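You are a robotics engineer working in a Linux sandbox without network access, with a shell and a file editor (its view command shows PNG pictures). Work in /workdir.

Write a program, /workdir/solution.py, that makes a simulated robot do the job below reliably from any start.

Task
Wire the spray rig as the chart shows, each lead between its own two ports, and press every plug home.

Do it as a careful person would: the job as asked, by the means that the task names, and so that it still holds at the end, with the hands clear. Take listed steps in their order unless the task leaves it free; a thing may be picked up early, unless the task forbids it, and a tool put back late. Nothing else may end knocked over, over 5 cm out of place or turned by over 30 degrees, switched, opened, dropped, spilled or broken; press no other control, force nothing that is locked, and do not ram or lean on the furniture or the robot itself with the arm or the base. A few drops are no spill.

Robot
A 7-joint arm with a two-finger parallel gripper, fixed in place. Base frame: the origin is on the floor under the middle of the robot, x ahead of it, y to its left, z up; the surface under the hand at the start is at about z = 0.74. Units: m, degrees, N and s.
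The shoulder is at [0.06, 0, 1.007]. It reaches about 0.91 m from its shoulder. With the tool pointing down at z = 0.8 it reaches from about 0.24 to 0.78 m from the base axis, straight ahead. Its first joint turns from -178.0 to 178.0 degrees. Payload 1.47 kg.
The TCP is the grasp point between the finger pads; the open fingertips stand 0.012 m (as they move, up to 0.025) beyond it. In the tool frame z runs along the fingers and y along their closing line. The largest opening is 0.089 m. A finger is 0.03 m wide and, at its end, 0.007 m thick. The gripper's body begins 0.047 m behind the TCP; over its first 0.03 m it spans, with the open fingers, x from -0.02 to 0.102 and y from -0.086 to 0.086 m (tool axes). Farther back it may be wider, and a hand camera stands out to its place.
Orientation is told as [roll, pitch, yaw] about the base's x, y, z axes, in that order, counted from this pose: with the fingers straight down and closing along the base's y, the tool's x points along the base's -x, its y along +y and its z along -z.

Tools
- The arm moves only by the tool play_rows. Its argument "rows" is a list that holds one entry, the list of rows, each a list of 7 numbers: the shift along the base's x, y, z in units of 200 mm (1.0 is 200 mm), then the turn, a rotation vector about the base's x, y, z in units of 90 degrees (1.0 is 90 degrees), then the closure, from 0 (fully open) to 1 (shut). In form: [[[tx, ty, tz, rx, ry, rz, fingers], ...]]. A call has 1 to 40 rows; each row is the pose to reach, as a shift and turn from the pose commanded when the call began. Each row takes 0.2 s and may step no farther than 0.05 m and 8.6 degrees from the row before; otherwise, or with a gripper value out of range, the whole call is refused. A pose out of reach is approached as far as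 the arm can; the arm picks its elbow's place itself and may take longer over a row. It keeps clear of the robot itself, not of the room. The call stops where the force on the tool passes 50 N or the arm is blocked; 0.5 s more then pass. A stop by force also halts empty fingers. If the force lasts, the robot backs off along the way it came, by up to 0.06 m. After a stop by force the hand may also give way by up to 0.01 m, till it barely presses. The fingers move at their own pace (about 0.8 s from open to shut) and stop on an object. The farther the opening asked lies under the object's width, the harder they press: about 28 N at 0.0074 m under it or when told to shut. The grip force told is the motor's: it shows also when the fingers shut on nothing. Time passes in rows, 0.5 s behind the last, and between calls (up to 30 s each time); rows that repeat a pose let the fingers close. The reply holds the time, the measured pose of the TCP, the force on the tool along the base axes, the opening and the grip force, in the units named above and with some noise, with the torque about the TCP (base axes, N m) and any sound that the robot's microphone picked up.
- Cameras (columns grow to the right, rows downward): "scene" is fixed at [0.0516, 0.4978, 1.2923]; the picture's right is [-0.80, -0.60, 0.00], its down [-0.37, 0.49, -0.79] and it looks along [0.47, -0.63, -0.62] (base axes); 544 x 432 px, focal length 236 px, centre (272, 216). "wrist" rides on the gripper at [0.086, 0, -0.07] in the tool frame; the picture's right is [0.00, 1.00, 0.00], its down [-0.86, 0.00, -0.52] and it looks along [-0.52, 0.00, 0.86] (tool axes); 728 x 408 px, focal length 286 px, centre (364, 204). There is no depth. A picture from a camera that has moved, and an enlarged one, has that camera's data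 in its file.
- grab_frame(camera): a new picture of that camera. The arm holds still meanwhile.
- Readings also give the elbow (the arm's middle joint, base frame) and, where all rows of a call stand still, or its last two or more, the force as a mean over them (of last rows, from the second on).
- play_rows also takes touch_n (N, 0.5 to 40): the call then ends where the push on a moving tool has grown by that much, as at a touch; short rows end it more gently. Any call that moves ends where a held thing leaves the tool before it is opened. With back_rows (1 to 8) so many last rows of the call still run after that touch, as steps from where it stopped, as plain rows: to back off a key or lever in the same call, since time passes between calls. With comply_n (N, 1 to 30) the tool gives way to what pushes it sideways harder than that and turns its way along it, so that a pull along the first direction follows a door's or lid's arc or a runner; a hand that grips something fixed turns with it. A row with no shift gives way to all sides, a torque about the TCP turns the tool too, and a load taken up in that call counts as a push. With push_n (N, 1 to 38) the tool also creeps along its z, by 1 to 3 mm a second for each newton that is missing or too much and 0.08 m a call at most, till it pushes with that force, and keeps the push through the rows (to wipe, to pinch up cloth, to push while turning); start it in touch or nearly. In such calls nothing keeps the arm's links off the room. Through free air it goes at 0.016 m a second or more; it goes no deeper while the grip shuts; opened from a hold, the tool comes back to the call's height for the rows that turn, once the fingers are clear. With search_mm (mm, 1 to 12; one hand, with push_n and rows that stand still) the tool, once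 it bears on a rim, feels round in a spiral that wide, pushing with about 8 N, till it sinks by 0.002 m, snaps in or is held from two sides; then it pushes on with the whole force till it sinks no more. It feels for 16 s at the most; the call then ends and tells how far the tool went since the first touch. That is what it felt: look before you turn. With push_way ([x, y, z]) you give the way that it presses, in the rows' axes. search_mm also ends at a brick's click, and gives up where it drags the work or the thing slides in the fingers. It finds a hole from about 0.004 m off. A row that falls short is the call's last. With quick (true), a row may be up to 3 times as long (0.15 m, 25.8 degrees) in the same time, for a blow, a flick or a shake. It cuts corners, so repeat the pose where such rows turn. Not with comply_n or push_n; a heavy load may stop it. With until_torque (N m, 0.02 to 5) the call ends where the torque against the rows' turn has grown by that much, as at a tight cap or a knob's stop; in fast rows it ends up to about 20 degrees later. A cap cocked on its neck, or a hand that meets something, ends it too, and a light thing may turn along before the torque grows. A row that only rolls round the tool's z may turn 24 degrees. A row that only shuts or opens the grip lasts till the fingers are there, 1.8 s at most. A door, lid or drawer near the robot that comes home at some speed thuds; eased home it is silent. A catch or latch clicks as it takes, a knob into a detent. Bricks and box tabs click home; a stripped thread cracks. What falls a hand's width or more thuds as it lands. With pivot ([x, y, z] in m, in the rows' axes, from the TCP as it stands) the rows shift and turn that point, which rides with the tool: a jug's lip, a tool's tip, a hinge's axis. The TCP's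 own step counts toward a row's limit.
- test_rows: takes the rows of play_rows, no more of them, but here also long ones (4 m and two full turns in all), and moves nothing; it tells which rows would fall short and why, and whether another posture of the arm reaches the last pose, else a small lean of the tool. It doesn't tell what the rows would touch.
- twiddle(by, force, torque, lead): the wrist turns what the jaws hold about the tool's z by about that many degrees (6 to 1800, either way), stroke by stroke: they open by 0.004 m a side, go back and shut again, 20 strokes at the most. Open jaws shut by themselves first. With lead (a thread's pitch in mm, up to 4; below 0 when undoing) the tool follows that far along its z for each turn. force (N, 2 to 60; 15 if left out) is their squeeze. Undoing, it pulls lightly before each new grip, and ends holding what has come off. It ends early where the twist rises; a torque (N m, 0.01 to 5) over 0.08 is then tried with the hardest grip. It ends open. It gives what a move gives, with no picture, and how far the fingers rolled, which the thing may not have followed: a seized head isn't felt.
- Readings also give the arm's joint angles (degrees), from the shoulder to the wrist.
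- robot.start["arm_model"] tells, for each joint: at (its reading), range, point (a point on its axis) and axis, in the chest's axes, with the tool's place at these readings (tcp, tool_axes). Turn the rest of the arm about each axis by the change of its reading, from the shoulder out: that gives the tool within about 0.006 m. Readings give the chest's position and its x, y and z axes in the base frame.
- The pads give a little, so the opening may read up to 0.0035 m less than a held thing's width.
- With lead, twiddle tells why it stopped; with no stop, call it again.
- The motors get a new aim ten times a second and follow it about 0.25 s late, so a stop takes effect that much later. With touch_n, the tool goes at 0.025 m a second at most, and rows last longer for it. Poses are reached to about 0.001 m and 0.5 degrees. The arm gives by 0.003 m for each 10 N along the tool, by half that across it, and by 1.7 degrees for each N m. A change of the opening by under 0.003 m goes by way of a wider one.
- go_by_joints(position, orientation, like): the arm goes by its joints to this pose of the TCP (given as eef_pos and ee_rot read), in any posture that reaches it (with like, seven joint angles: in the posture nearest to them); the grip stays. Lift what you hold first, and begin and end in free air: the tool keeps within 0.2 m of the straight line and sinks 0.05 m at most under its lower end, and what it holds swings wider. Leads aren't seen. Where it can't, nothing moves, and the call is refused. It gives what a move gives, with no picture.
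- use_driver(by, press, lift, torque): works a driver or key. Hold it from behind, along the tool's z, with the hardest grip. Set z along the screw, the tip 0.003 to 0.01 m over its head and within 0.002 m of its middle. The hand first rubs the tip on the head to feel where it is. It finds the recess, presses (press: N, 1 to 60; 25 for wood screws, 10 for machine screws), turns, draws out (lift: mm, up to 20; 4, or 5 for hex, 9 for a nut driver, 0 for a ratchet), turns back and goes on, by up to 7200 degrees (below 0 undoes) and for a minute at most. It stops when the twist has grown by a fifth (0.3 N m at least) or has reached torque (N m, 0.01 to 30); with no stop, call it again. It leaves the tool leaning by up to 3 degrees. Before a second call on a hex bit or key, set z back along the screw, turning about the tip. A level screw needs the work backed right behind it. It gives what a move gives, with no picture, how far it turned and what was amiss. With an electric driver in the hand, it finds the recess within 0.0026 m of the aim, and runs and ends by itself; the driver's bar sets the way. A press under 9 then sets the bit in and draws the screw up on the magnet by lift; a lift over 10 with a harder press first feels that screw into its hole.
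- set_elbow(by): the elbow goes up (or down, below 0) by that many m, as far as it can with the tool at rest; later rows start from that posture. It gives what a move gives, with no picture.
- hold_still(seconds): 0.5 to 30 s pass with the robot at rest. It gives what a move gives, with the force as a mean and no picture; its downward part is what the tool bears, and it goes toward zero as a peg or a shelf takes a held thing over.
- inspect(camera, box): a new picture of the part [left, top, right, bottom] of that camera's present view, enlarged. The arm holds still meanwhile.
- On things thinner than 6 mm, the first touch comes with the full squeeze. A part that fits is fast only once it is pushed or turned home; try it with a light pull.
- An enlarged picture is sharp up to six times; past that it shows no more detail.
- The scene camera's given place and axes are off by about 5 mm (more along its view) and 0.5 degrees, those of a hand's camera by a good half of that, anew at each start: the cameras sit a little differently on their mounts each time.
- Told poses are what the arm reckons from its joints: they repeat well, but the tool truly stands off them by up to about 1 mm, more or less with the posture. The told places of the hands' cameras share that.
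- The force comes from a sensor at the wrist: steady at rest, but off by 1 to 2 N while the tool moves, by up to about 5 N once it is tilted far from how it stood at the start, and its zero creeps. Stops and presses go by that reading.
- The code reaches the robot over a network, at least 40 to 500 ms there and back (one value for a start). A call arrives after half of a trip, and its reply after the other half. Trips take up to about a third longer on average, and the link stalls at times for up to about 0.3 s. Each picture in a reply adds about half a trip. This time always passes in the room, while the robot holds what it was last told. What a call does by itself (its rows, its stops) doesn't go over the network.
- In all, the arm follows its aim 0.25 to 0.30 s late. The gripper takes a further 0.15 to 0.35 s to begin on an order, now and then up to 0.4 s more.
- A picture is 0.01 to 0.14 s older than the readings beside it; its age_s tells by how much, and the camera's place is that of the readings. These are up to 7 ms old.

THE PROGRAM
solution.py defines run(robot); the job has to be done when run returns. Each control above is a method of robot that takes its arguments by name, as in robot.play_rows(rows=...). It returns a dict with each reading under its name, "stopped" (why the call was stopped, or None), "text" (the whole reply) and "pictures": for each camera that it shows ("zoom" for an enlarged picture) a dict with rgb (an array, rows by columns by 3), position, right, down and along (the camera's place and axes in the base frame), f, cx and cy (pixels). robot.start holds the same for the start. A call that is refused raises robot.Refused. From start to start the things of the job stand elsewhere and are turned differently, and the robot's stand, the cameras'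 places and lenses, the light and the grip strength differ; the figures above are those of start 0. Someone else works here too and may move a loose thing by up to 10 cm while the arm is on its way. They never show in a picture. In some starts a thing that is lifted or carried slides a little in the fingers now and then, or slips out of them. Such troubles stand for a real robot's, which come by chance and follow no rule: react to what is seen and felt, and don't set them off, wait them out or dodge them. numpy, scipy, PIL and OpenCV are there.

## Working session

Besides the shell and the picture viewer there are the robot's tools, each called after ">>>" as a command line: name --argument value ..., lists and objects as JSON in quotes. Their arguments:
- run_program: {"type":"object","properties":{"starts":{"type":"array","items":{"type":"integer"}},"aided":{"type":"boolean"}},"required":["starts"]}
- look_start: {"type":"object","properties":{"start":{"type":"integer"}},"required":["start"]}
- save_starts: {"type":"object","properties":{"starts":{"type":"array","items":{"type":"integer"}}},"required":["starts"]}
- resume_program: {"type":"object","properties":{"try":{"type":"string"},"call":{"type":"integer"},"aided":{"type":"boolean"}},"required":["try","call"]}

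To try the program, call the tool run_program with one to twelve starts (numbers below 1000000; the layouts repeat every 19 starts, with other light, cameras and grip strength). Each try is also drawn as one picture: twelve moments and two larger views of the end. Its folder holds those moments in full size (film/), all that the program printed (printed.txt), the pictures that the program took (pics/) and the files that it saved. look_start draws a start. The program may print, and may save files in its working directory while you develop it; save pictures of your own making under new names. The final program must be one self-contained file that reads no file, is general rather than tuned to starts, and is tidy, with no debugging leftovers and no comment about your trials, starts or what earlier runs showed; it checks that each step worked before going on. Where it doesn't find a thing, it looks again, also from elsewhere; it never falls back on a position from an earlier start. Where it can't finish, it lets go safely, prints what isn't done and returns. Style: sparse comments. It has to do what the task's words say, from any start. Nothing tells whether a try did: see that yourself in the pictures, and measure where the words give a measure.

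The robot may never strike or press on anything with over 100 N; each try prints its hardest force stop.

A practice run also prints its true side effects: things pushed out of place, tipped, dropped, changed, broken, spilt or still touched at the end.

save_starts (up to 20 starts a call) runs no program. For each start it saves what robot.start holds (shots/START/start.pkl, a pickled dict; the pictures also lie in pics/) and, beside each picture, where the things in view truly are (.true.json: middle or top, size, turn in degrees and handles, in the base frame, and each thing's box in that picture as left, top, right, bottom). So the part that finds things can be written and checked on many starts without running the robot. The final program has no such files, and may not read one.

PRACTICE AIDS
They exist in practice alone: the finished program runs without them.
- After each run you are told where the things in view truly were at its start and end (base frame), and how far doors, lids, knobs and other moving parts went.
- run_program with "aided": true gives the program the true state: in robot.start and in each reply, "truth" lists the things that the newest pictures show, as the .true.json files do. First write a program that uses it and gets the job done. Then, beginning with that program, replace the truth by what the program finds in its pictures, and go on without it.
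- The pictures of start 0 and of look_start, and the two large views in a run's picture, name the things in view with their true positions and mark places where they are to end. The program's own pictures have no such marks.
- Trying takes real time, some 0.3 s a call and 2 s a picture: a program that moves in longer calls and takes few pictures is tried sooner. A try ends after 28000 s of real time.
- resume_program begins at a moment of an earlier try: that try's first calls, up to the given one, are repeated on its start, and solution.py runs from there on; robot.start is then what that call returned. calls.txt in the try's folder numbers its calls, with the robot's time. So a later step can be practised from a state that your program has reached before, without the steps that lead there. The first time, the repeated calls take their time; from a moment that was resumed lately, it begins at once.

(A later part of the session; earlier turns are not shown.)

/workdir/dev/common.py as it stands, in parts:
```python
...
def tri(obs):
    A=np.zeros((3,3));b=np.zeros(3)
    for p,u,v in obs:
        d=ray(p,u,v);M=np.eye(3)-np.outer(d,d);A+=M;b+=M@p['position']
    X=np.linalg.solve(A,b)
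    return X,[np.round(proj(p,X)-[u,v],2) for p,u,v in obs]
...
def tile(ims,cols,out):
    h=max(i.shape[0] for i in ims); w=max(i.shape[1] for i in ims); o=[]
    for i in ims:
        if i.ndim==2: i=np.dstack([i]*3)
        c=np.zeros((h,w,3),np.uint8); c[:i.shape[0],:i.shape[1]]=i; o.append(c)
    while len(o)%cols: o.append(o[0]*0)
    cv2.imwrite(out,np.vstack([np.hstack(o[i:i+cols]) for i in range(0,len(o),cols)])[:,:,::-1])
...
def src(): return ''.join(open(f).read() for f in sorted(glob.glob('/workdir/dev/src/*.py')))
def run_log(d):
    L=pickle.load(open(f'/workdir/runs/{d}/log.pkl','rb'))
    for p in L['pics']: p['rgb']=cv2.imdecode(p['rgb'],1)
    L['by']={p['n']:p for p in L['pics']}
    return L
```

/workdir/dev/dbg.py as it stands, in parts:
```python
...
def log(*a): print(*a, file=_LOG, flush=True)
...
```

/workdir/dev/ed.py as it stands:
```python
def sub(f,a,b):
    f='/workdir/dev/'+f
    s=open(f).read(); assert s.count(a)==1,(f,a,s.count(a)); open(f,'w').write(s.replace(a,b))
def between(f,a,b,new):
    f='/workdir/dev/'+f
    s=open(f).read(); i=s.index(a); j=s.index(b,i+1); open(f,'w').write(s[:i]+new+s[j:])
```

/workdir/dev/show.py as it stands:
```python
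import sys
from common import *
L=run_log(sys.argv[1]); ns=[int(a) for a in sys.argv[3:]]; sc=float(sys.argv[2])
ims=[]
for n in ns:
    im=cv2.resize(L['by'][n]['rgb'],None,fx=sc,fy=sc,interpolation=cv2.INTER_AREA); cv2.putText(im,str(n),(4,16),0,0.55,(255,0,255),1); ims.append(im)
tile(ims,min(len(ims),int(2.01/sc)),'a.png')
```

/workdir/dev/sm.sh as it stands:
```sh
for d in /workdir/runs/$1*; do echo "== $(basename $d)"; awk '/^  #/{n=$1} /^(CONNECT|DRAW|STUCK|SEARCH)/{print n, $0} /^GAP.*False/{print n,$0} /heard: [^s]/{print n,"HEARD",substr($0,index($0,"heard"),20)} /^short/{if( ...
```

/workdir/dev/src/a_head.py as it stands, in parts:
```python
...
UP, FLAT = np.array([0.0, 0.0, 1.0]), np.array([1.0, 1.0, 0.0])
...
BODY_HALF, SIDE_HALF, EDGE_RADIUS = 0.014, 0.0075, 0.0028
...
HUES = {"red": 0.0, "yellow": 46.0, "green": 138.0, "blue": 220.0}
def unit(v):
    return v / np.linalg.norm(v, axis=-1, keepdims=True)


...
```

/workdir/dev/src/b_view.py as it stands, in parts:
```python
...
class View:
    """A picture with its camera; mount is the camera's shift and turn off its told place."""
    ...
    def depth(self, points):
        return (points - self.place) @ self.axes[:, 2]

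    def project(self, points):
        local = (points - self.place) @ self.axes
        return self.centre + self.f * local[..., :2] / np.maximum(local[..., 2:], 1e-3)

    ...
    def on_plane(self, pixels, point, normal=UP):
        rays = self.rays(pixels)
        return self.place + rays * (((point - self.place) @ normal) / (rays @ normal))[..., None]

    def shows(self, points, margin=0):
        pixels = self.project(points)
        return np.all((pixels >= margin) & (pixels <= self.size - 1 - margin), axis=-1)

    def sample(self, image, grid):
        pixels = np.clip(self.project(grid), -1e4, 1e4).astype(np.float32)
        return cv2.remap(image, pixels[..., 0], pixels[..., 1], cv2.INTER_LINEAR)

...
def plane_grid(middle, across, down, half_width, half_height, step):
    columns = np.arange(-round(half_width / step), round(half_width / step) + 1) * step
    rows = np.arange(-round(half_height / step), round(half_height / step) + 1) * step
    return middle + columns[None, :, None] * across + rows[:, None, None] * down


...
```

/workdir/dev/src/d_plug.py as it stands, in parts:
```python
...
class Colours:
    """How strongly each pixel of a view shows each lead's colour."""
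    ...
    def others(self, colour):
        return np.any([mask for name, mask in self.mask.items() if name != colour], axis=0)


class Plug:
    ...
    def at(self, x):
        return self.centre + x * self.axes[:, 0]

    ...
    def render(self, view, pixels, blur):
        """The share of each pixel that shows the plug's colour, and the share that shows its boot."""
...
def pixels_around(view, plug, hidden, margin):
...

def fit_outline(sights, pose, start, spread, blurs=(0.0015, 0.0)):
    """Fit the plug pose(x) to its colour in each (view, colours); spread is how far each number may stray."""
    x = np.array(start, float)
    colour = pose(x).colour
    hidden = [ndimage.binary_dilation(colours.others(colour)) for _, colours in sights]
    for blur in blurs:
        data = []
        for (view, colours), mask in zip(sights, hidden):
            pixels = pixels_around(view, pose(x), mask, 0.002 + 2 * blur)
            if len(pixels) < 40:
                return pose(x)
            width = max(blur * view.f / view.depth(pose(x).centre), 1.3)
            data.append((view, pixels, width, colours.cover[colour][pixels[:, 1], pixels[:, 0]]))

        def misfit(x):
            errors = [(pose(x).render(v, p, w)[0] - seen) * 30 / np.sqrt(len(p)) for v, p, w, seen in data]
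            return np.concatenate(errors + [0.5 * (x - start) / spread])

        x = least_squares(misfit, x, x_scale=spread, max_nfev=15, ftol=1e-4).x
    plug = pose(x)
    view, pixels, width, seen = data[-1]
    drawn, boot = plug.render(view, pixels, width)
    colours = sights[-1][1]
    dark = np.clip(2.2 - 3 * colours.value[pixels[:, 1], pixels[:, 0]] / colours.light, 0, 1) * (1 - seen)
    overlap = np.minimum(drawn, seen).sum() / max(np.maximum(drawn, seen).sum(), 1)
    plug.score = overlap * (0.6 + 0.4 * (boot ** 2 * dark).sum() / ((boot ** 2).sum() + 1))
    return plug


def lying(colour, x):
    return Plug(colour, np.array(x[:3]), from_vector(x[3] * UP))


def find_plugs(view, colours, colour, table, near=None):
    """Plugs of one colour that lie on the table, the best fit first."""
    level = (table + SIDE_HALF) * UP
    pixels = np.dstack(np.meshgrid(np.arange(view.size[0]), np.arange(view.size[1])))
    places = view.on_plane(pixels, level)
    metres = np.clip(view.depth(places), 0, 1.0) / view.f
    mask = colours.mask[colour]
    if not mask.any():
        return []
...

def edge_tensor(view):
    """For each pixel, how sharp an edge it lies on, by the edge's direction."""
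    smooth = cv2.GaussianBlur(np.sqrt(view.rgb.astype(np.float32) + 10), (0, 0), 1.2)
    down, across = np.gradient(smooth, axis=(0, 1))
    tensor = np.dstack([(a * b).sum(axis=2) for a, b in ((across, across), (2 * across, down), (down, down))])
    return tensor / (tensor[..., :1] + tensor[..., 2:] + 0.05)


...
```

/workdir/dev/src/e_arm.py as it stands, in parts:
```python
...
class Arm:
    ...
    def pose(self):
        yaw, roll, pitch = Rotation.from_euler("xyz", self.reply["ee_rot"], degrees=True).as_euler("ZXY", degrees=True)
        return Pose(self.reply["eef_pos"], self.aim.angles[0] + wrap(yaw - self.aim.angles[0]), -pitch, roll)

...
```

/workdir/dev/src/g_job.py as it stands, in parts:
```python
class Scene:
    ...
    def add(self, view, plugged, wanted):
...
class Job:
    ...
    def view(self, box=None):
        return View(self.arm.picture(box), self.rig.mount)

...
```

>>> run_program --starts '[1,3,7,11,12,10]' --aided true

```text
start 1: the program ran to its end; ended at 558 s after 205 calls; force stops 0; side effects: none; picture: runs/009_start1/film.png
truly, at the start (base frame, m): red lead middle [0.54, 0.214, 0.744]; red plug middle [0.576, 0.079, 0.747], turned 59.0 degrees; red plug middle [0.622, 0.093, 0.747], turned 92.0 degrees; blue lead middle [0.408, -0.232, 0.743]; blue plug middle [0.432, -0.091, 0.747], turned 171.0 degrees; blue plug middle [0.478, -0.107, 0.747], turned 168.0 degrees; yellow lead middle [0.456, 0.253, 0.744]; yellow plug middle [0.435, 0.107, 0.747], turned 164.0 degrees; yellow plug middle [0.483, 0.118, 0.747], turned -138.0 degrees; green lead middle [0.617, -0.256, 0.743]; green plug middle [0.619, -0.114, 0.747], turned -54.0 degrees; green plug middle [0.666, -0.122, 0.747], turned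 -32.0 degrees
truly, at the end (base frame, m): red lead middle [0.547, 0.13, 0.753]; red plug middle [0.666, -0.026, 0.772], turned -57.0 degrees; red plug middle [0.666, 0.26, 0.772], turned -59.0 degrees; blue lead middle [0.536, 0.028, 0.757]; blue plug middle [0.666, 0.14, 0.772], turned -107.0 degrees; blue plug middle [0.666, -0.074, 0.772], turned -56.0 degrees; yellow lead middle [0.542, -0.109, 0.756]; yellow plug middle [0.666, -0.24, 0.772], turned 52.0 degrees; yellow plug middle [0.666, 0.022, 0.772], turned 15.0 degrees; green lead middle [0.538, -0.241, 0.752]; green plug middle [0.666, -0.122, 0.772], turned -68.0 degrees; green plug middle [0.666, -0.36, 0.772], turned -77.0 degrees; wiring chart middle [0.868, -0.069, 0.918], turned -89.0 degrees
All plugs are home.

start 3: the program ran to its end; ended at 468 s after 219 calls; force stops 0; side effects: none; picture: runs/009_start3/film.png
truly, at the start (base frame, m): red lead middle [0.561, 0.066, 0.743]; red plug middle [0.58, -0.076, 0.747], turned 0.0 degrees; red plug middle [0.626, -0.062, 0.747], turned -11.0 degrees; blue lead middle [0.469, -0.378, 0.743]; blue plug middle [0.446, -0.237, 0.747], turned -170.0 degrees; blue plug middle [0.494, -0.237, 0.747], turned -173.0 degrees; yellow lead middle [0.451, 0.096, 0.743]; yellow plug middle [0.437, -0.046, 0.747], turned -22.0 degrees; yellow plug middle [0.485, -0.042, 0.747], turned 23.0 degrees; green lead middle [0.636, -0.454, 0.743]; green plug middle [0.614, -0.313, 0.747], turned -45.0 degrees; green plug middle [0.662, -0.314, 0.747], turned -22.0 degrees
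truly, at the end (base frame, m): red lead middle [0.546, -0.04, 0.753]; red plug middle [0.666, -0.176, 0.772], turned -130.0 degrees; red plug middle [0.666, 0.11, 0.772], turned -116.0 degrees; blue lead middle [0.563, -0.149, 0.756]; blue plug middle [0.666, -0.01, 0.772], turned 65.0 degrees; blue plug middle [0.666, -0.224, 0.772], turned -85.0 degrees; yellow lead middle [0.543, -0.251, 0.753]; yellow plug middle [0.666, -0.39, 0.772], turned 90.0 degrees; yellow plug middle [0.666, -0.128, 0.772], turned 119.0 degrees; green lead middle [0.539, -0.392, 0.752]; green plug middle [0.666, -0.272, 0.772], turned 58.0 degrees; green plug middle [0.666, -0.51, 0.772], turned -90.0 degrees; wiring chart middle [0.884, -0.272, 0.918], turned -90.0 degrees
All plugs are home.

start 7: the program ran to its end; ended at 595 s after 317 calls; force stops 0; side effects: none; picture: runs/009_start7/film.png
truly, at the start (base frame, m): red lead middle [0.625, 0.125, 0.744]; red plug middle [0.635, 0.013, 0.751], turned -8.0 degrees; red plug middle [0.7, 0.021, 0.753], turned -163.0 degrees; blue lead middle [0.521, -0.337, 0.743]; blue plug middle [0.471, -0.203, 0.747], turned 146.0 degrees; blue plug middle [0.518, -0.196, 0.747], turned 128.0 degrees; yellow lead middle [0.604, 0.017, 0.743]; yellow plug middle [0.56, -0.111, 0.747], turned 44.0 degrees; yellow plug middle [0.605, -0.129, 0.747], turned 32.0 degrees; green lead middle [0.582, -0.338, 0.744]; green plug middle [0.616, -0.198, 0.747], turned 73.0 degrees; green plug middle [0.657, -0.219, 0.747], turned -158.0 degrees
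truly, at the end (base frame, m): red lead middle [0.57, 0.035, 0.752]; red plug middle [0.666, 0.21, 0.772], turned -74.0 degrees; blue lead middle [0.54, -0.255, 0.747]; blue plug middle [0.463, -0.192, 0.747], turned -178.0 degrees; yellow lead middle [0.542, -0.166, 0.758]; green lead middle [0.538, -0.291, 0.754]
Not done: 1 blue plug(s)

start 11: the program ran to its end; ended at 579 s after 242 calls; force stops 0; side effects: none; picture: runs/009_start11/film.png
truly, at the start (base frame, m): red lead middle [0.527, -0.124, 0.743]; red plug middle [0.528, -0.27, 0.747], turned 103.0 degrees; red plug middle [0.57, -0.247, 0.747], turned 150.0 degrees; blue lead middle [0.4, -0.504, 0.743]; blue plug middle [0.45, -0.371, 0.747], turned 160.0 degrees; blue plug middle [0.491, -0.395, 0.747], turned 157.0 degrees; yellow lead middle [0.488, 0.011, 0.743]; yellow plug middle [0.427, -0.118, 0.747], turned -42.0 degrees; yellow plug middle [0.474, -0.131, 0.747], turned 52.0 degrees; green lead middle [0.57, -0.451, 0.743]; green plug middle [0.622, -0.319, 0.747], turned -75.0 degrees; green plug middle [0.663, -0.343, 0.747], turned -52.0 degrees
truly, at the end (base frame, m): red lead middle [0.603, -0.061, 0.756]; red plug middle [0.666, -0.226, 0.772], turned -79.0 degrees; red plug middle [0.666, 0.06, 0.772], turned -176.0 degrees; blue lead middle [0.537, -0.161, 0.755]; blue plug middle [0.666, -0.06, 0.772], turned -68.0 degrees; blue plug middle [0.666, -0.274, 0.772], turned 179.0 degrees; yellow lead middle [0.542, -0.307, 0.753]; yellow plug middle [0.666, -0.44, 0.772], turned 90.0 degrees; yellow plug middle [0.666, -0.178, 0.772], turned 126.0 degrees; green lead middle [0.539, -0.446, 0.751]; green plug middle [0.666, -0.322, 0.772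], turned 41.0 degrees; green plug middle [0.666, -0.56, 0.772], turned -89.0 degrees; wiring chart middle [0.871, -0.232, 0.918], turned -89.0 degrees
All plugs are home.

start 12: the program ran to its end; ended at 539 s after 220 calls; force stops 0; side effects: none; picture: runs/009_start12/film.png
truly, at the start (base frame, m): red lead middle [0.518, 0.035, 0.747]; red plug middle [0.575, -0.094, 0.747], turned 148.0 degrees; red plug middle [0.615, -0.067, 0.747], turned -56.0 degrees; blue lead middle [0.369, -0.222, 0.743]; blue plug middle [0.403, -0.083, 0.747], turned 167.0 degrees; blue plug middle [0.447, -0.102, 0.747], turned 164.0 degrees; yellow lead middle [0.532, 0.146, 0.743]; yellow plug middle [0.486, 0.011, 0.747], turned 160.0 degrees; yellow plug middle [0.533, 0.004, 0.747], turned 79.0 degrees; green lead middle [0.577, -0.316, 0.743]; green plug middle [0.518, -0.186, 0.747], turned -29.0 degrees; green plug middle [0.565, -0.174, 0.747], turned -7.0 degrees
truly, at the end (base frame, m): red lead middle [0.542, 0.07, 0.753]; red plug middle [0.665, -0.075, 0.772], turned 138.0 degrees; red plug middle [0.666, 0.21, 0.772], turned 134.0 degrees; blue lead middle [0.535, -0.02, 0.755]; blue plug middle [0.666, 0.09, 0.772], turned -58.0 degrees; blue plug middle [0.666, -0.124, 0.772], turned 0.0 degrees; yellow lead middle [0.547, -0.157, 0.755]; yellow plug middle [0.666, -0.29, 0.772], turned 6.0 degrees; yellow plug middle [0.666, -0.028, 0.772], turned 51.0 degrees; green lead middle [0.595, -0.316, 0.761]; green plug middle [0.666, -0.172, 0.772], turned -106.0 degrees; green plug middle [0.666, -0.41, 0.772], turned 103.0 degrees; wiring chart middle [0.875, -0.09, 0.918], turned -88.0 degrees
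All plugs are home.

start 10: the program ran to its end; ended at 660 s after 331 calls; force stops 0; side effects: none; picture: runs/009_start10/film.png
truly, at the start (base frame, m): red lead middle [0.594, 0.125, 0.743]; red plug middle [0.595, -0.019, 0.747], turned -8.0 degrees; red plug middle [0.642, -0.01, 0.747], turned -18.0 degrees; blue lead middle [0.422, -0.305, 0.743]; blue plug middle [0.454, -0.164, 0.747], turned -144.0 degrees; blue plug middle [0.482, -0.18, 0.748], turned -107.0 degrees; yellow lead middle [0.477, 0.089, 0.743]; yellow plug middle [0.477, -0.054, 0.747], turned -16.0 degrees; yellow plug middle [0.524, -0.046, 0.747], turned 29.0 degrees; green lead middle [0.519, -0.235, 0.744]; green plug middle [0.579, -0.108, 0.747], turned -43.0 degrees; green plug middle [0.621, -0.131, 0.747], turned -2.0 degrees
truly, at the end (base frame, m): red lead middle [0.608, 0.095, 0.753]; red plug middle [0.716, -0.076, 0.772], turned -109.0 degrees; red plug middle [0.716, 0.21, 0.772], turned 75.0 degrees; blue lead middle [0.618, -0.078, 0.756]; blue plug middle [0.716, 0.089, 0.772], turned 14.0 degrees; blue plug middle [0.713, -0.126, 0.772], turned -92.0 degrees; yellow lead middle [0.559, -0.316, 0.749]; yellow plug middle [0.62, -0.193, 0.753], turned -115.0 degrees; green lead middle [0.59, -0.282, 0.751]
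Not done: 1 yellow plug(s)
```

```bash
cd /workdir/dev; sh sm.sh 009; grep -h "^seen" ../runs/009*/log.txt | head -40
```

```text
== 009_start1
#19 DRAW green 0.21000000000000002 [ 0.6201 -0.3505  0.    ] 48.02550971976783 [ 0.4401 -0.3505  0.7665] 48.02550971976783;#47 red 0 (1, 0);#67 red 3 (1, 0);#87 green 7 (0, 0);#107 green 5 (0, 0);#127 blue 4 (0, 0);#147 blue 1 (0, 0);#167 yellow 6 (1, 0);#182 short 0.0023 0.0045000000000000005;#187 yellow 2 (0, 0);
== 009_start10
#30 red 0 (1, 0);#52 red 3 (1, 0);#72 green 7 (0, 0);#92 green 5 (0, 0);#112 yellow 2 (1, 0);#133 yellow 6 (1, -15);#154 blue 1 (0, 0);#165 DRAW blue 0.025 [ 0.5518 -0.1768  0.    ] 103.85132340405671 [ 0.5058 -0.1382  0.7651] 103.85132340405671;#170 short 0.0035 0.0;#178 HEARD heard: pop'];#188 short 0.0013 0.0045000000000000005;#193 blue 4 (0, 0);#216 GAP -0.0002 False;#232 DRAW yellow 0.065 [ 0.5926 -0.1789  0.    ] 218.77565921456073 [ 0.5718 -0.2971  0.7651] 242.40289552137844;#253 short 0.0016 0.0045000000000000005;#257 STUCK the plug does not sit well in the fingers;#270 STUCK the yellow lead cannot be taken hold of;#278 STUCK the plug no longer lies as it did;#285 STUCK the yellow lead cannot be taken hold of;#293 STUCK the plug no longer lies as it did;#300 STUCK the yellow lead cannot be taken hold of;#308 STUCK the plug no longer lies as it did;#315 STUCK the yellow lead cannot be taken hold of;#323 STUCK the plug no longer lies as it did;#330 STUCK the yellow lead cannot be taken hold of;
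== 009_start11
#19 DRAW green 0.065 [ 0.6197 -0.4209  0.    ] 55.441432078798854 [ 0.5445 -0.4483  0.7662] 34.18938941697981;#48 green 7 (0, -30);#69 green 5 (0, 0);#89 red 0 (1, 0);#109 red 3 (1, 0);#129 yellow 2 (1, 0);#152 yellow 6 (1, -30);#173 blue 1 (0, 0);#184 DRAW blue 0.025 [ 0.4576 -0.3641  0.    ] 108.17377947143633 [ 0.4117 -0.3255  0.7662] 58.17377947143633;#190 short 0.0042 0.0;#192 STUCK the fingers did not shut on the cable alone;#198 DRAW blue 0.025 [ 0.4587 -0.3635  0.    ] 109.04296527322239 [ 0.4127 -0.3249  0.7662] 59.04296527322239;#203 short 0.0026 0.0;#224 blue 4 (1, 0);
== 009_start12
#30 red 0 (1, 0);#50 red 3 (1, 0);#70 green 7 (0, 0);#95 green 5 (0, 0);#115 yellow 2 (1, 0);#135 blue 4 (0, 0);#155 blue 1 (0, 0);#170 short 0.0142 0.0045000000000000005;#170 STUCK the fingers came down on something;#175 DRAW yellow 0.055 [0.489  0.0895 0.    ] 261.94275250539374 [0.3574 0.1374 0.7657] 318.3802131193037;#201 yellow 6 (1, 0);
== 009_start3
#19 STUCK the green lead cannot be taken hold of;#22 STUCK the green lead cannot be taken hold of;#35 red 0 (1, 0);#58 red 3 (1, 0);#81 green 5 (0, 0);#91 DRAW green 0.04 [ 0.6225 -0.3615  0.    ] 47.45328801281294 [ 0.5661 -0.382   0.7659] 30.712971367623872;#118 green 7 (0, -15);#138 blue 4 (0, 0);#158 blue 1 (0, 0);#181 yellow 6 (1, -30);#201 yellow 2 (0, 0);
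== 009_start7
#19 STUCK the red lead cannot be taken hold of;#22 DRAW green 0.07500000000000001 [ 0.6184 -0.3106  0.    ] 61.87345217975033 [ 0.5433 -0.338   0.7654] 38.20567767551202;#38 DRAW red 0.135 [0.5888 0.1453 0.    ] 132.87819112729082 [0.4988 0.3011 0.7654] 132.87819112729082;#54 STUCK the red lead cannot be taken hold of;#57 DRAW yellow 0.23500000000000001 [0.6083 0.1216 0.    ] 335.13714181658736 [0.4391 0.1831 0.7654] 335.13714181658736;#63 short 0.0125 0.0;#63 STUCK the fingers came down on something;#68 STUCK the red lead cannot be taken hold of;#71 DRAW yellow 0.26 [0.5839 0.1167 0.    ] 230.65673999032066 [0.4712 0.0757 0.7654] 230.65673999032066;#98 green 7 (0, 0);#118 green 5 (0, 0);#138 yellow 2 (1, 0);#160 yellow 6 (1, -15);#170 STUCK the red lead cannot be taken hold of;#183 blue 4 (0, 0);#198 short 0.0035 0.0045000000000000005;#203 red 3 (1, 0);#224 red 0 (1, 0);#244 STUCK no loose plug is in sight;#256 STUCK no loose plug is in sight;#268 STUCK no loose plug is in sight;#280 STUCK no loose plug is in sight;#292 STUCK no loose plug is in sight;#304 STUCK no loose plug is in sight;#316 STUCK no loose plug is in sight;
seen 0 [1.1271 0.0901 0.0364] 0.91
seen 1 [ 1.1459 -0.0928  0.0021] 0.88
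seen 2 [ 1.1055 -0.324  -0.0012] 0.88
seen 3 [ 1.1761 -0.4051  0.0043] 0.9
seen 4 [ 1.1527 -0.0578 -0.0564] 0.91
seen 5 [1.2075 0.0756 0.0848] 0.9
seen 6 [ 1.354  -0.5428  0.0522] 0.91
seen 7 [ 1.3323 -0.556   0.2346] 0.91
seen 0 [-0.0169 -0.6816 -0.2193] 0.91
seen 1 [ 0.0964 -0.5618 -0.0592] 0.89
seen 2 [ 1.79   -0.0139  0.04  ] 0.0
seen 3 [ 0.0106 -0.9036 -0.0278] 0.9
seen 4 [-0.018  -0.6461  0.0978] 0.91
seen 5 [ 0.0632 -0.3689  0.142 ] 0.9
seen 6 [ 3.7124 -1.6769  0.1711] 0.93
seen 7 [ 0.0103 -1.0256  0.3276] 0.91
seen 0 [ 0.1602 -0.633  -0.2121] 0.91
seen 1 [ 0.2676 -0.4078 -0.0544] 0.89
seen 3 [ 0.1337 -0.8005 -0.0182] 0.9
seen 4 [ 0.0162 -0.4651  0.069 ] 0.92
seen 5 [ 0.1718 -0.2384  0.0982] 0.9
seen 6 [ 0.3259 -0.7863  0.038 ] 0.91
seen 7 [ 0.1336 -0.8838  0.2858] 0.91
seen 0 [-0.5894  1.1937  0.1881] 0.91
seen 1 [-0.5928  0.5572  0.0087] 0.88
seen 2 [-0.519   0.1583 -0.0311] 0.89
seen 3 [-0.51   -0.1044  0.0323] 0.91
seen 4 [-0.6143  0.215  -0.0542] 0.91
seen 5 [-0.4566  0.4493 -0.013 ] 0.9
seen 6 [-0.3937 -0.1163 -0.0242] 0.91
seen 7 [-0.4911  0.866   0.1858] 0.89
seen 0 [-0.6336  0.2073 -0.0444] 0.91
seen 1 [-0.6383 -0.1851 -0.0047] 0.89
seen 2 [-0.6048 -0.3558 -0.1009] 0.89
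seen 3 [-0.4116 -1.2956 -0.0754] 0.91
seen 4 [-0.8064 -0.2522  0.0386] 0.92
seen 5 [-0.7941  0.2108  0.0945] 0.9
seen 6 [-0.6741 -0.1448 -0.0494] 0.91
seen 7 [-0.8881  0.0147  0.1356] 0.92
seen 0 [ 0.2709  0.2454 -0.0367] 0.9
```

```bash
cd /workdir/dev; cat > pl.sh <<'E'
# list picture call numbers of run $1 between $2 and $3
awk -v a=$2 -v b=$3 '/^  #.*(inspect|grab_frame)/{n=substr($1,2)+0; if(n>=a&&n<=b) printf "%d ", n}' /workdir/runs/$1/log.txt
E
cat > lg.sh <<'E'
awk -v a=$2 -v b=$3 '/^  #/{n=substr($1,2)+0} n>=a&&n<=b' /workdir/runs/$1/log.txt | sed -e "s/'mean force[^']*'//" -e 's/the force on the tool changed by as much as was asked.*/TOUCH/' | cut -c1-${4:-220}
E
sh pl.sh 009_start10 100 280; echo; sh lg.sh 009_start10 165 182; python3 show.py 009_start10 1 $(sh pl.sh 009_start10 143 146) $(sh pl.sh 009_start10 160 186) $(sh pl.sh 009_start10 268 270)
```

```text
102 104 111 114 122 124 131 135 143 145 153 156 165 167 174 181 183 192 195 203 204 205 206 207 208 209 210 211 222 223 224 225 226 227 228 229 232 234 241 248 250 257 267 270 273 276 278 
  #165 inspect
STEP [(0.6, 'd', 'b', [0.531, -0.132], 120, 0.68), (1.25, 'w', 'b', [0.531, -0.132], 120, 0.68)]
DRAW blue 0.025 [ 0.5518 -0.1768  0.    ] 103.85132340405671 [ 0.5058 -0.1382  0.7651] 103.85132340405671
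  #166 play  385.4 [0.5435, -0.1422, 0.9249] [0.0, -0.3, 104.0] F [0.6, 0.0, -0.2] w 0.0241 [-4, 9, -12, 113, 2, 58, 57] []
  #167 inspect
  #168 play  387.0 [0.5533, -0.1763, 0.8248] [0.1, -0.2, 104.0] F [0.5, 0.1, -0.4] w 0.016 [-8, 21, -12, 114, 6, 44, 51] 
  #169 play {'touch_n': 4} 389.7 [0.553, -0.176, 0.7856] [0.1, -0.1, 104.0] F [0.3, 0.0, -0.2] w 0.016 [-8, 25, -11, 115, 8, 39, 50] []
  #170 play {'touch_n': 2.5} 392.6 [0.5535, -0.176, 0.7686] [0.1, -0.1, 104.0] F [-0.1, 0.2, 0.7] w 0.016 [-8, 27, -11, 115, 8, 37, 50] ["stopped in row 12: TOUCH
short 0.0035 0.0
  #171 play  393.7 [0.5533, -0.1762, 0.7696] [0.1, -0.1, 104.0] F [0.3, -0.1, -0.4] w 0.016 [-8, 27, -11, 115, 8, 37, 50] 
  #172 play  395.5 [0.5533, -0.1762, 0.7696] [0.1, -0.1, 104.0] F [0.3, 0.0, -0.3] w 0.0031 [-8, 27, -11, 115, 8, 37, 50] []
  #173 play {'touch_n': 5.0} 399.9 [0.5134, -0.1436, 0.7969] [0.0, -0.1, 104.1] F [2.3, -0.3, -0.6] w 0.0031 [-5, 17, -12, 126, 6, 36, 54] ["stopped in row 3: TOUCH
  #174 grab_frame
pic False
  #175 play {'touch_n': 3} 402.6 [0.514, -0.1442, 0.7683] [0.0, -0.1, 104.0] F [2.4, 0.2, 0.6] w 0.0031 [-6, 20, -11, 127, 7, 32, 52] ["stopped in row 9: TOUCH
  #176 play  404.2 [0.515, -0.1443, 0.7687] [-0.2, -0.1, 104.1] F [3.3, -0.1, 0.5] w 0.0165 [-6, 20, -11, 127, 7, 32, 52] []
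  #177 play {'touch_n': 5.0} 406.8 [0.5141, -0.1439, 0.818] [-0.1, 0.0, 104.1] F [3.8, -0.2, -1.3] w 0.0165 [-4, 14, -12, 126, 5, 39, 54] 
  #178 play  408.4 [0.4829, -0.1439, 0.9392] [0.0, -0.1, 104.0] F [0.3, 0.3, -0.2] w 0.0165 [-4, -2, -14, 124, 0, 58, 57] ['heard: pop']
  #179 go_b  410.6 [0.5738, -0.0995, 1.1319] [0.1, 8.0, 179.8] F [0.5, -0.2, -0.6] w 0.0165 [-1, 3, -10, 87, 2, 80, -12] 
  #180 play  412.4 [0.5735, -0.101, 1.1315] [0.1, 8.0, -179.8] F [0.4, -0.2, -0.7] w 0.0885 [-1, 3, -10, 87, 2, 80, -12] []
  #181 inspect
STEP [(0.45, 'w', 'b', [0.51, -0.101], 116, 0.75), (0.87, 'd', 'b', [0.51, -0.101], 116, 0.75)]
  #182 play  415.7 [0.4942, -0.0696, 0.9314] [0.0, 0.0, 116.2] F [0.4, 0.1, -0.4] w 0.0241 [-1, -3, -8, 126, 0, 56, 55] []
```

View /workdir/dev/a.png

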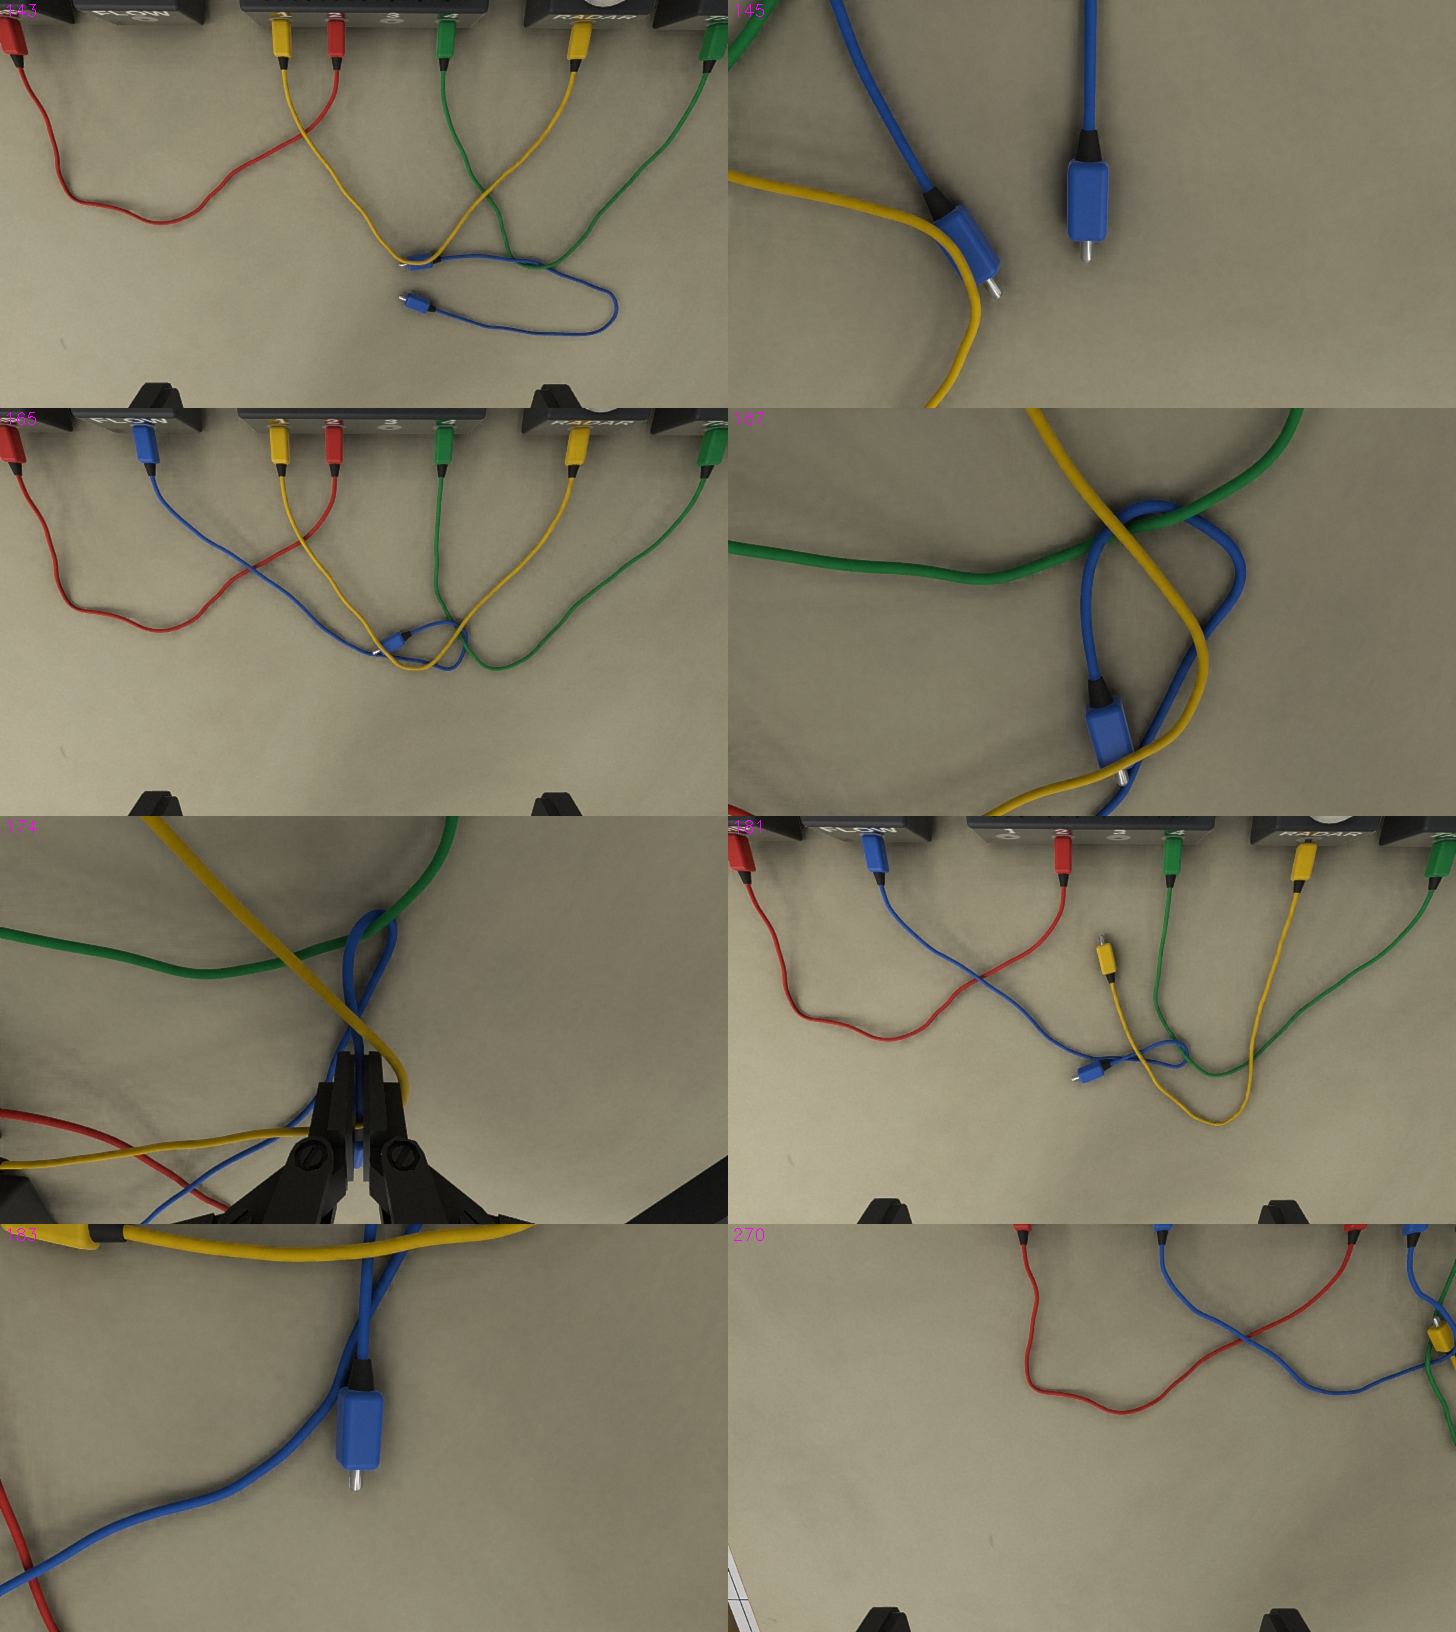

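```bash
cd /workdir/dev; sh pl.sh 009_start7 17 244; python3 - <<'E'
from common import *
A=run_log('009_start7')['by']; B=run_log('009_start3')['by']; C=run_log('009_start10')['by']
ims=[A[n]['rgb'] for n in (19,38,54,170,190 if 190 in A else 193,235)]+[B[19]['rgb'],C[257]['rgb']]
tile(ims,2,'a.png')
E
sh lg.sh 009_start10 248 262 | grep -v "^  #"
```

```text
19 22 24 31 38 40 47 54 57 59 68 71 73 80 87 89 97 100 108 110 117 120 128 130 137 140 148 150 158 162 170 173 175 182 185 193 195 202 205 214 216 223 226 235 238 241 244 STEP [(0.34, 'w', 'y', [0.623, -0.181], 55, 0.81), (0.76, 'd', 'y', [0.623, -0.181], 55, 0.81)]
short 0.0016 0.0045000000000000005
grip [-0.7272 -0.2685  3.3603] 14.3 0.62 0.30374017
STUCK the plug does not sit well in the fingers
```

View /workdir/dev/a.png

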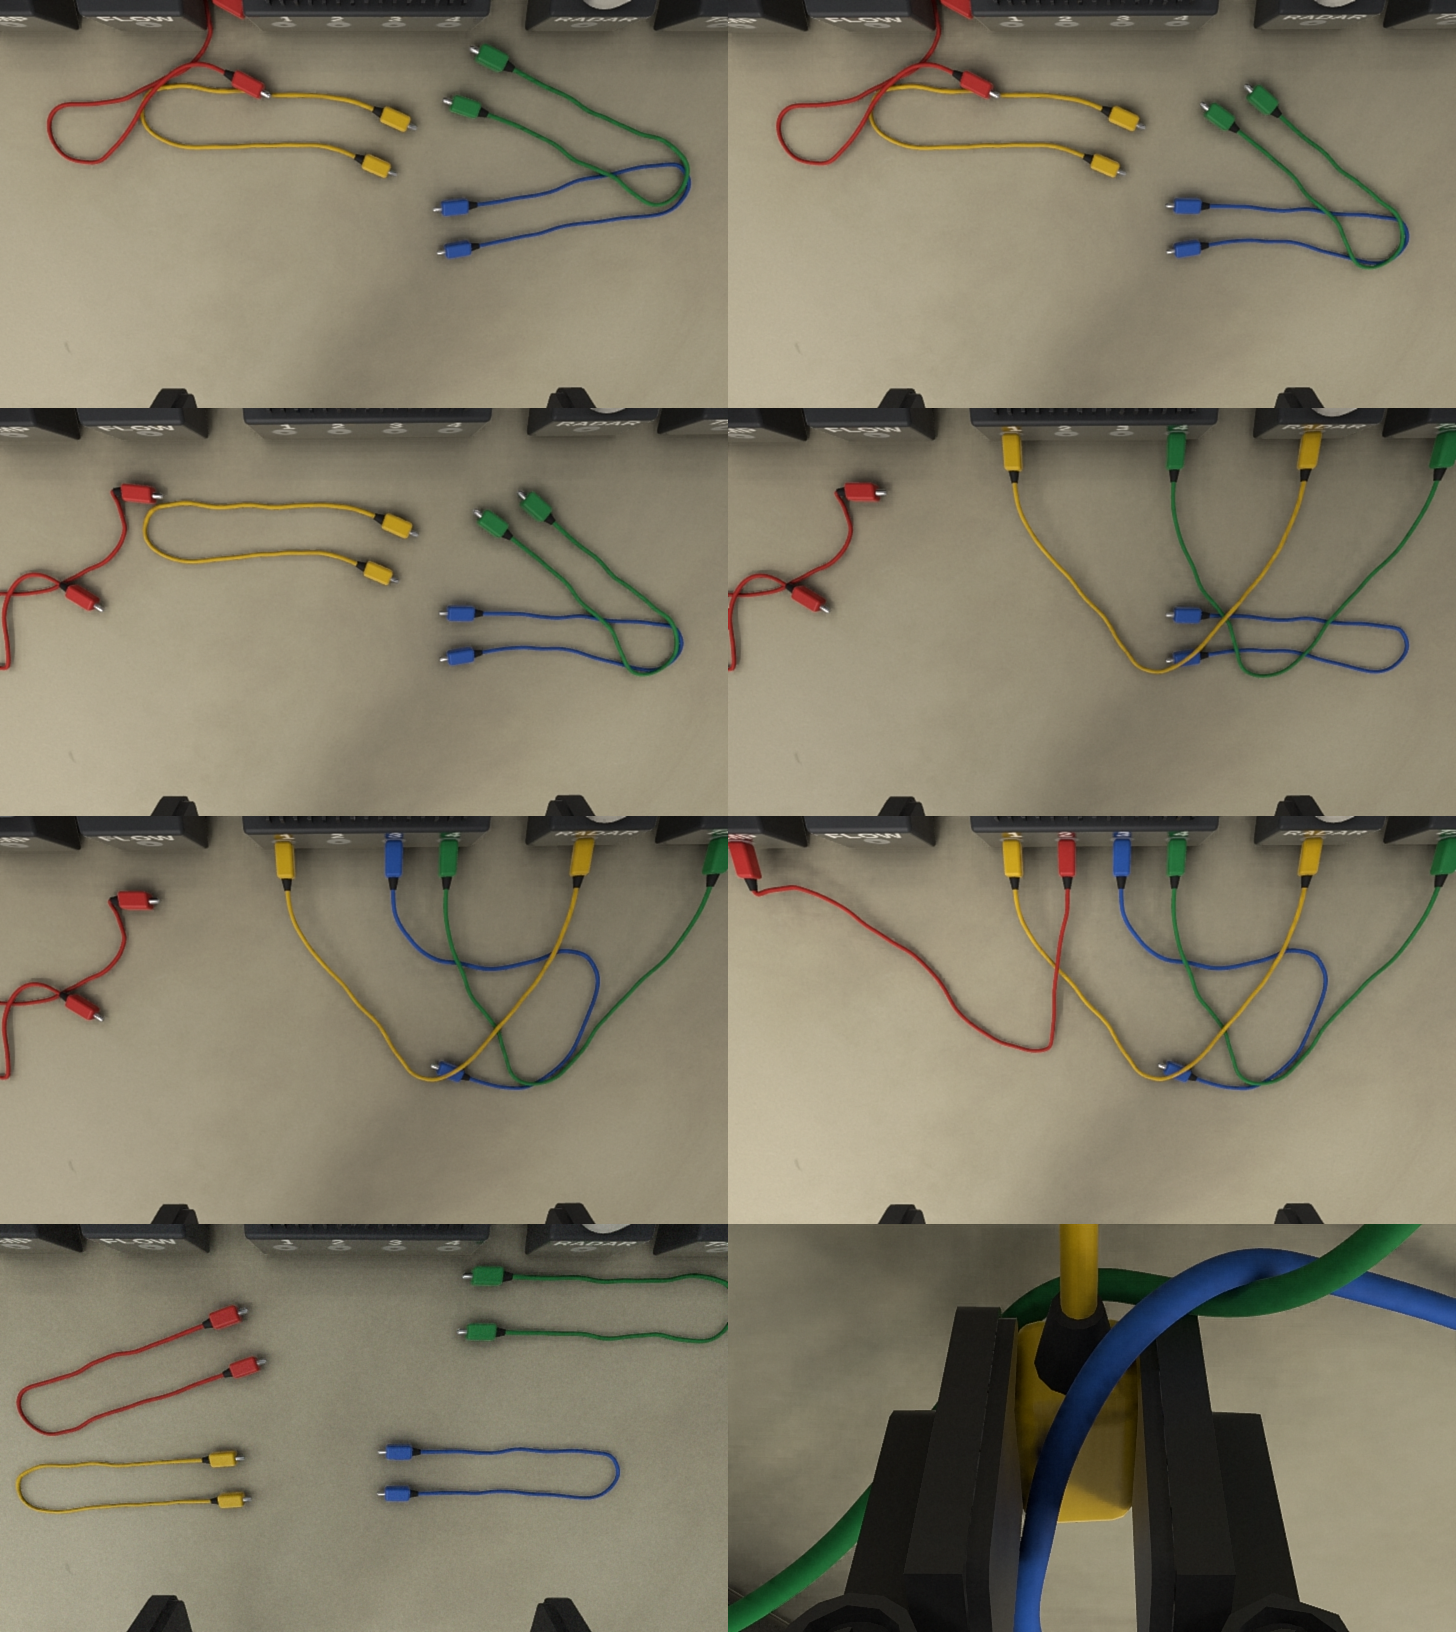

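```bash
cd /workdir/dev; python3 - <<'E'
from ed import *
between('src/d_plug.py',"def find_plugs(","def edge_tensor(",'''def distinct(plugs):
    """The best fits first, without second fits of the same plug."""
    kept = []
    for plug in sorted(plugs, key=lambda p: -p.score):
        if all(np.linalg.norm((plug.centre - other.centre) @ other.axes / (0.024, 0.013, 1)) > 1 for other in kept):
            kept.append(plug)
    return kept


def find_plugs(view, colours, colour, table, allowed):
    """Plugs of one colour that lie on the table, at places that are allowed."""
    step = 0.0015
    grid = plane_grid(view.on_plane(view.size / 2, (table + SIDE_HALF) * UP), *np.eye(3)[:2], 0.5, 0.6, step)
    hidden = ndimage.binary_dilation(colours.others(colour), iterations=2) & ~colours.mask[colour]
    own, unseen = (cv2.GaussianBlur(view.sample(mask.astype(np.float32), grid), (0, 0), 0.006 / step)
                   for mask in (colours.mask[colour], hidden))
    density = own / (1 - 0.8 * unseen)
    plugs = []
    for middle in grid[(density == cv2.dilate(density, np.ones((9, 9)))) & (density > 0.5)][:12]:
        if not allowed(middle):
            continue
        trials = [np.r_[middle, yaw] for yaw in np.radians(np.arange(0, 360, 20))]
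        around = pixels_around(view, lying(colour, trials[0]), hidden, 0.02)
        seen = colours.cover[colour][around[:, 1], around[:, 0]]
        best = min(trials, key=lambda x: ((lying(colour, x).render(view, around, 1.5)[0] - seen) ** 2).sum())
        plugs += [fit_outline(view, colours, lambda x: lying(colour, x), best + [0, 0, 0, flip],
                              np.array([0.01, 0.01, 0.0003, 0.6])) for flip in (0, np.pi)]
    return [plug for plug in distinct(plugs) if plug.score > 0.5]


''')
sub('src/d_plug.py',"""    for middle in grid[(density == cv2.dilate(density, np.ones((9, 9)))) & (density > 0.5)][:12]:
        if not allowed(middle):
            continue
""","""    peaks = (density == cv2.dilate(density, np.ones((9, 9)))) & (density > 0.5) & (density < 0.995)
    for middle in filter(allowed, grid[peaks]):
""")
between('src/d_plug.py',"def fit_outline(","def lying(",'''def fit_outline(view, colours, pose, start, spread):
    """Fit the plug pose(x) to its colour in a view; spread is how far each number of x may stray."""
    x = np.array(start, float)
    colour = pose(x).colour
    hidden = cv2.dilate(colours.others(colour).astype(np.uint8), np.ones((3, 3))) > 0
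    for blur in (0.0015, 0.0):
        pixels = pixels_around(view, pose(x), hidden, 0.002 + 2 * blur)
        if len(pixels) < 40:
            return pose(x)
        width = max(blur * view.f / view.depth(pose(x).centre), 1.3)
        seen = colours.cover[colour][pixels[:, 1], pixels[:, 0]]

        def misfit(x):
            errors = (pose(x).render(view, pixels, width)[0] - seen) * 30 / np.sqrt(len(pixels))
            return np.r_[errors, 0.5 * (x - start) / spread]

        x = least_squares(misfit, x, x_scale=spread, max_nfev=15, ftol=1e-4).x
    plug = pose(x)
    drawn, boot = plug.render(view, pixels, width)
    dark = np.clip(2.2 - 3 * colours.value[pixels[:, 1], pixels[:, 0]] / colours.light, 0, 1) * (1 - seen)
    overlap = np.minimum(drawn, seen).sum() / max(np.maximum(drawn, seen).sum(), 1)
    plug.score = overlap * (0.6 + 0.4 * (boot ** 2 * dark).sum() / ((boot ** 2).sum() + 1))
    return plug


''')
E
cat > t8.py <<'E'
from common import *
import sys,time
exec(src().replace("plug.score > 0.5]","plug.score > 0.3]"))
np.set_printoptions(precision=3,suppress=True,linewidth=200)
ims=[];TP=[];T=0;N=0
for r in sorted(glob.glob('../runs/'+sys.argv[1]+'*')):
    r=os.path.basename(r); L=run_log(r); face=L['ports'][0,0]; done=set()
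    for pic in L['pics'][8:]:
        if pic['position'][2]<1.1 or pic['f']>600 or not pic['truth']: continue
        v=View(pic,L['mount']); C=Colours(v); N+=1
        for c in HUES:
            tr=[np.array(t['middle']) for t in pic['truth'] if t['name']==c+' plug']
            seat=[v.on_plane(v.project(t),.7475*UP) for t in tr if t[2]>.765]; tr=[t for t in tr if t[2]<.765 and v.shows(t,8)]
            key=(c,str(np.round(tr,2)),len(seat))
            if key in done: continue
            done.add(key)
            t0=time.time(); P=find_plugs(v,C,c,.74,lambda m:m[0]<face+.05 and all(np.linalg.norm(m-s)>.012 for s in seat)); T+=time.time()-t0
            def crop(x,txt,p=None):
                im=cv2.copyMakeBorder(v.rgb,40,40,40,40,0); u=np.clip(v.project(x),0,v.size-1).astype(int); im=cv2.resize(im[u[1]:u[1]+80,u[0]:u[0]+80],None,fx=2,fy=2)
                if p: d=unit(v.project(p.at(.01))-v.project(x)); cv2.arrowedLine(im,(80,80),tuple((80+30*d).astype(int).tolist()),(255,0,255),1)
                cv2.putText(im,txt,(2,12),0,.4,(0,0,0)); ims.append(im)
            for t in tr:
                m=[p for p in P if np.linalg.norm((p.centre-t)[:2])<.007]
                if not m: crop(t,f'miss {r[9:]} {pic["n"]}')
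                else:
                    TP.append(m[0].score)
                    if m[0].score<.62: crop(t,f'low {m[0].score:.2f}',m[0])
            for p in P:
                if all(np.linalg.norm((p.centre-t)[:2])>=.007 for t in tr) and v.shows(p.centre,8) and p.score>.42: crop(p.centre,f'false {c} {p.score:.2f}',p)
print(len(TP),np.percentile(TP,[0,5,50]),T/N,len(ims))
if ims: tile(ims[:54],9,'a.png')
E
python3 -c "
from common import *
print(run_log('009_start7')['by'][19]['truth'][1])"; python3 t8.py 009
```

```text
{'name': 'red plug', 'centre': [0.635, 0.013, 0.751], 'size': [0.015, 0.015, 0.048], 'yaw': -8.0, 'tilt': 91, 'foot_top_z': [0.743, 0.759]}Traceback (most recent call last):
  File "/workdir/dev/t8.py", line 12, in <module>
    tr=[np.array(t['middle']) for t in pic['truth'] if t['name']==c+' plug']
                 ~^^^^^^^^^^
KeyError: 'middle'
```

```bash
cd /workdir/dev; sed -i "s/t\['middle'\]/t['centre']/" t8.py; python3 t8.py 009
```

```text
99 [0.613 0.73  0.796] 0.10709478474464737 2
```

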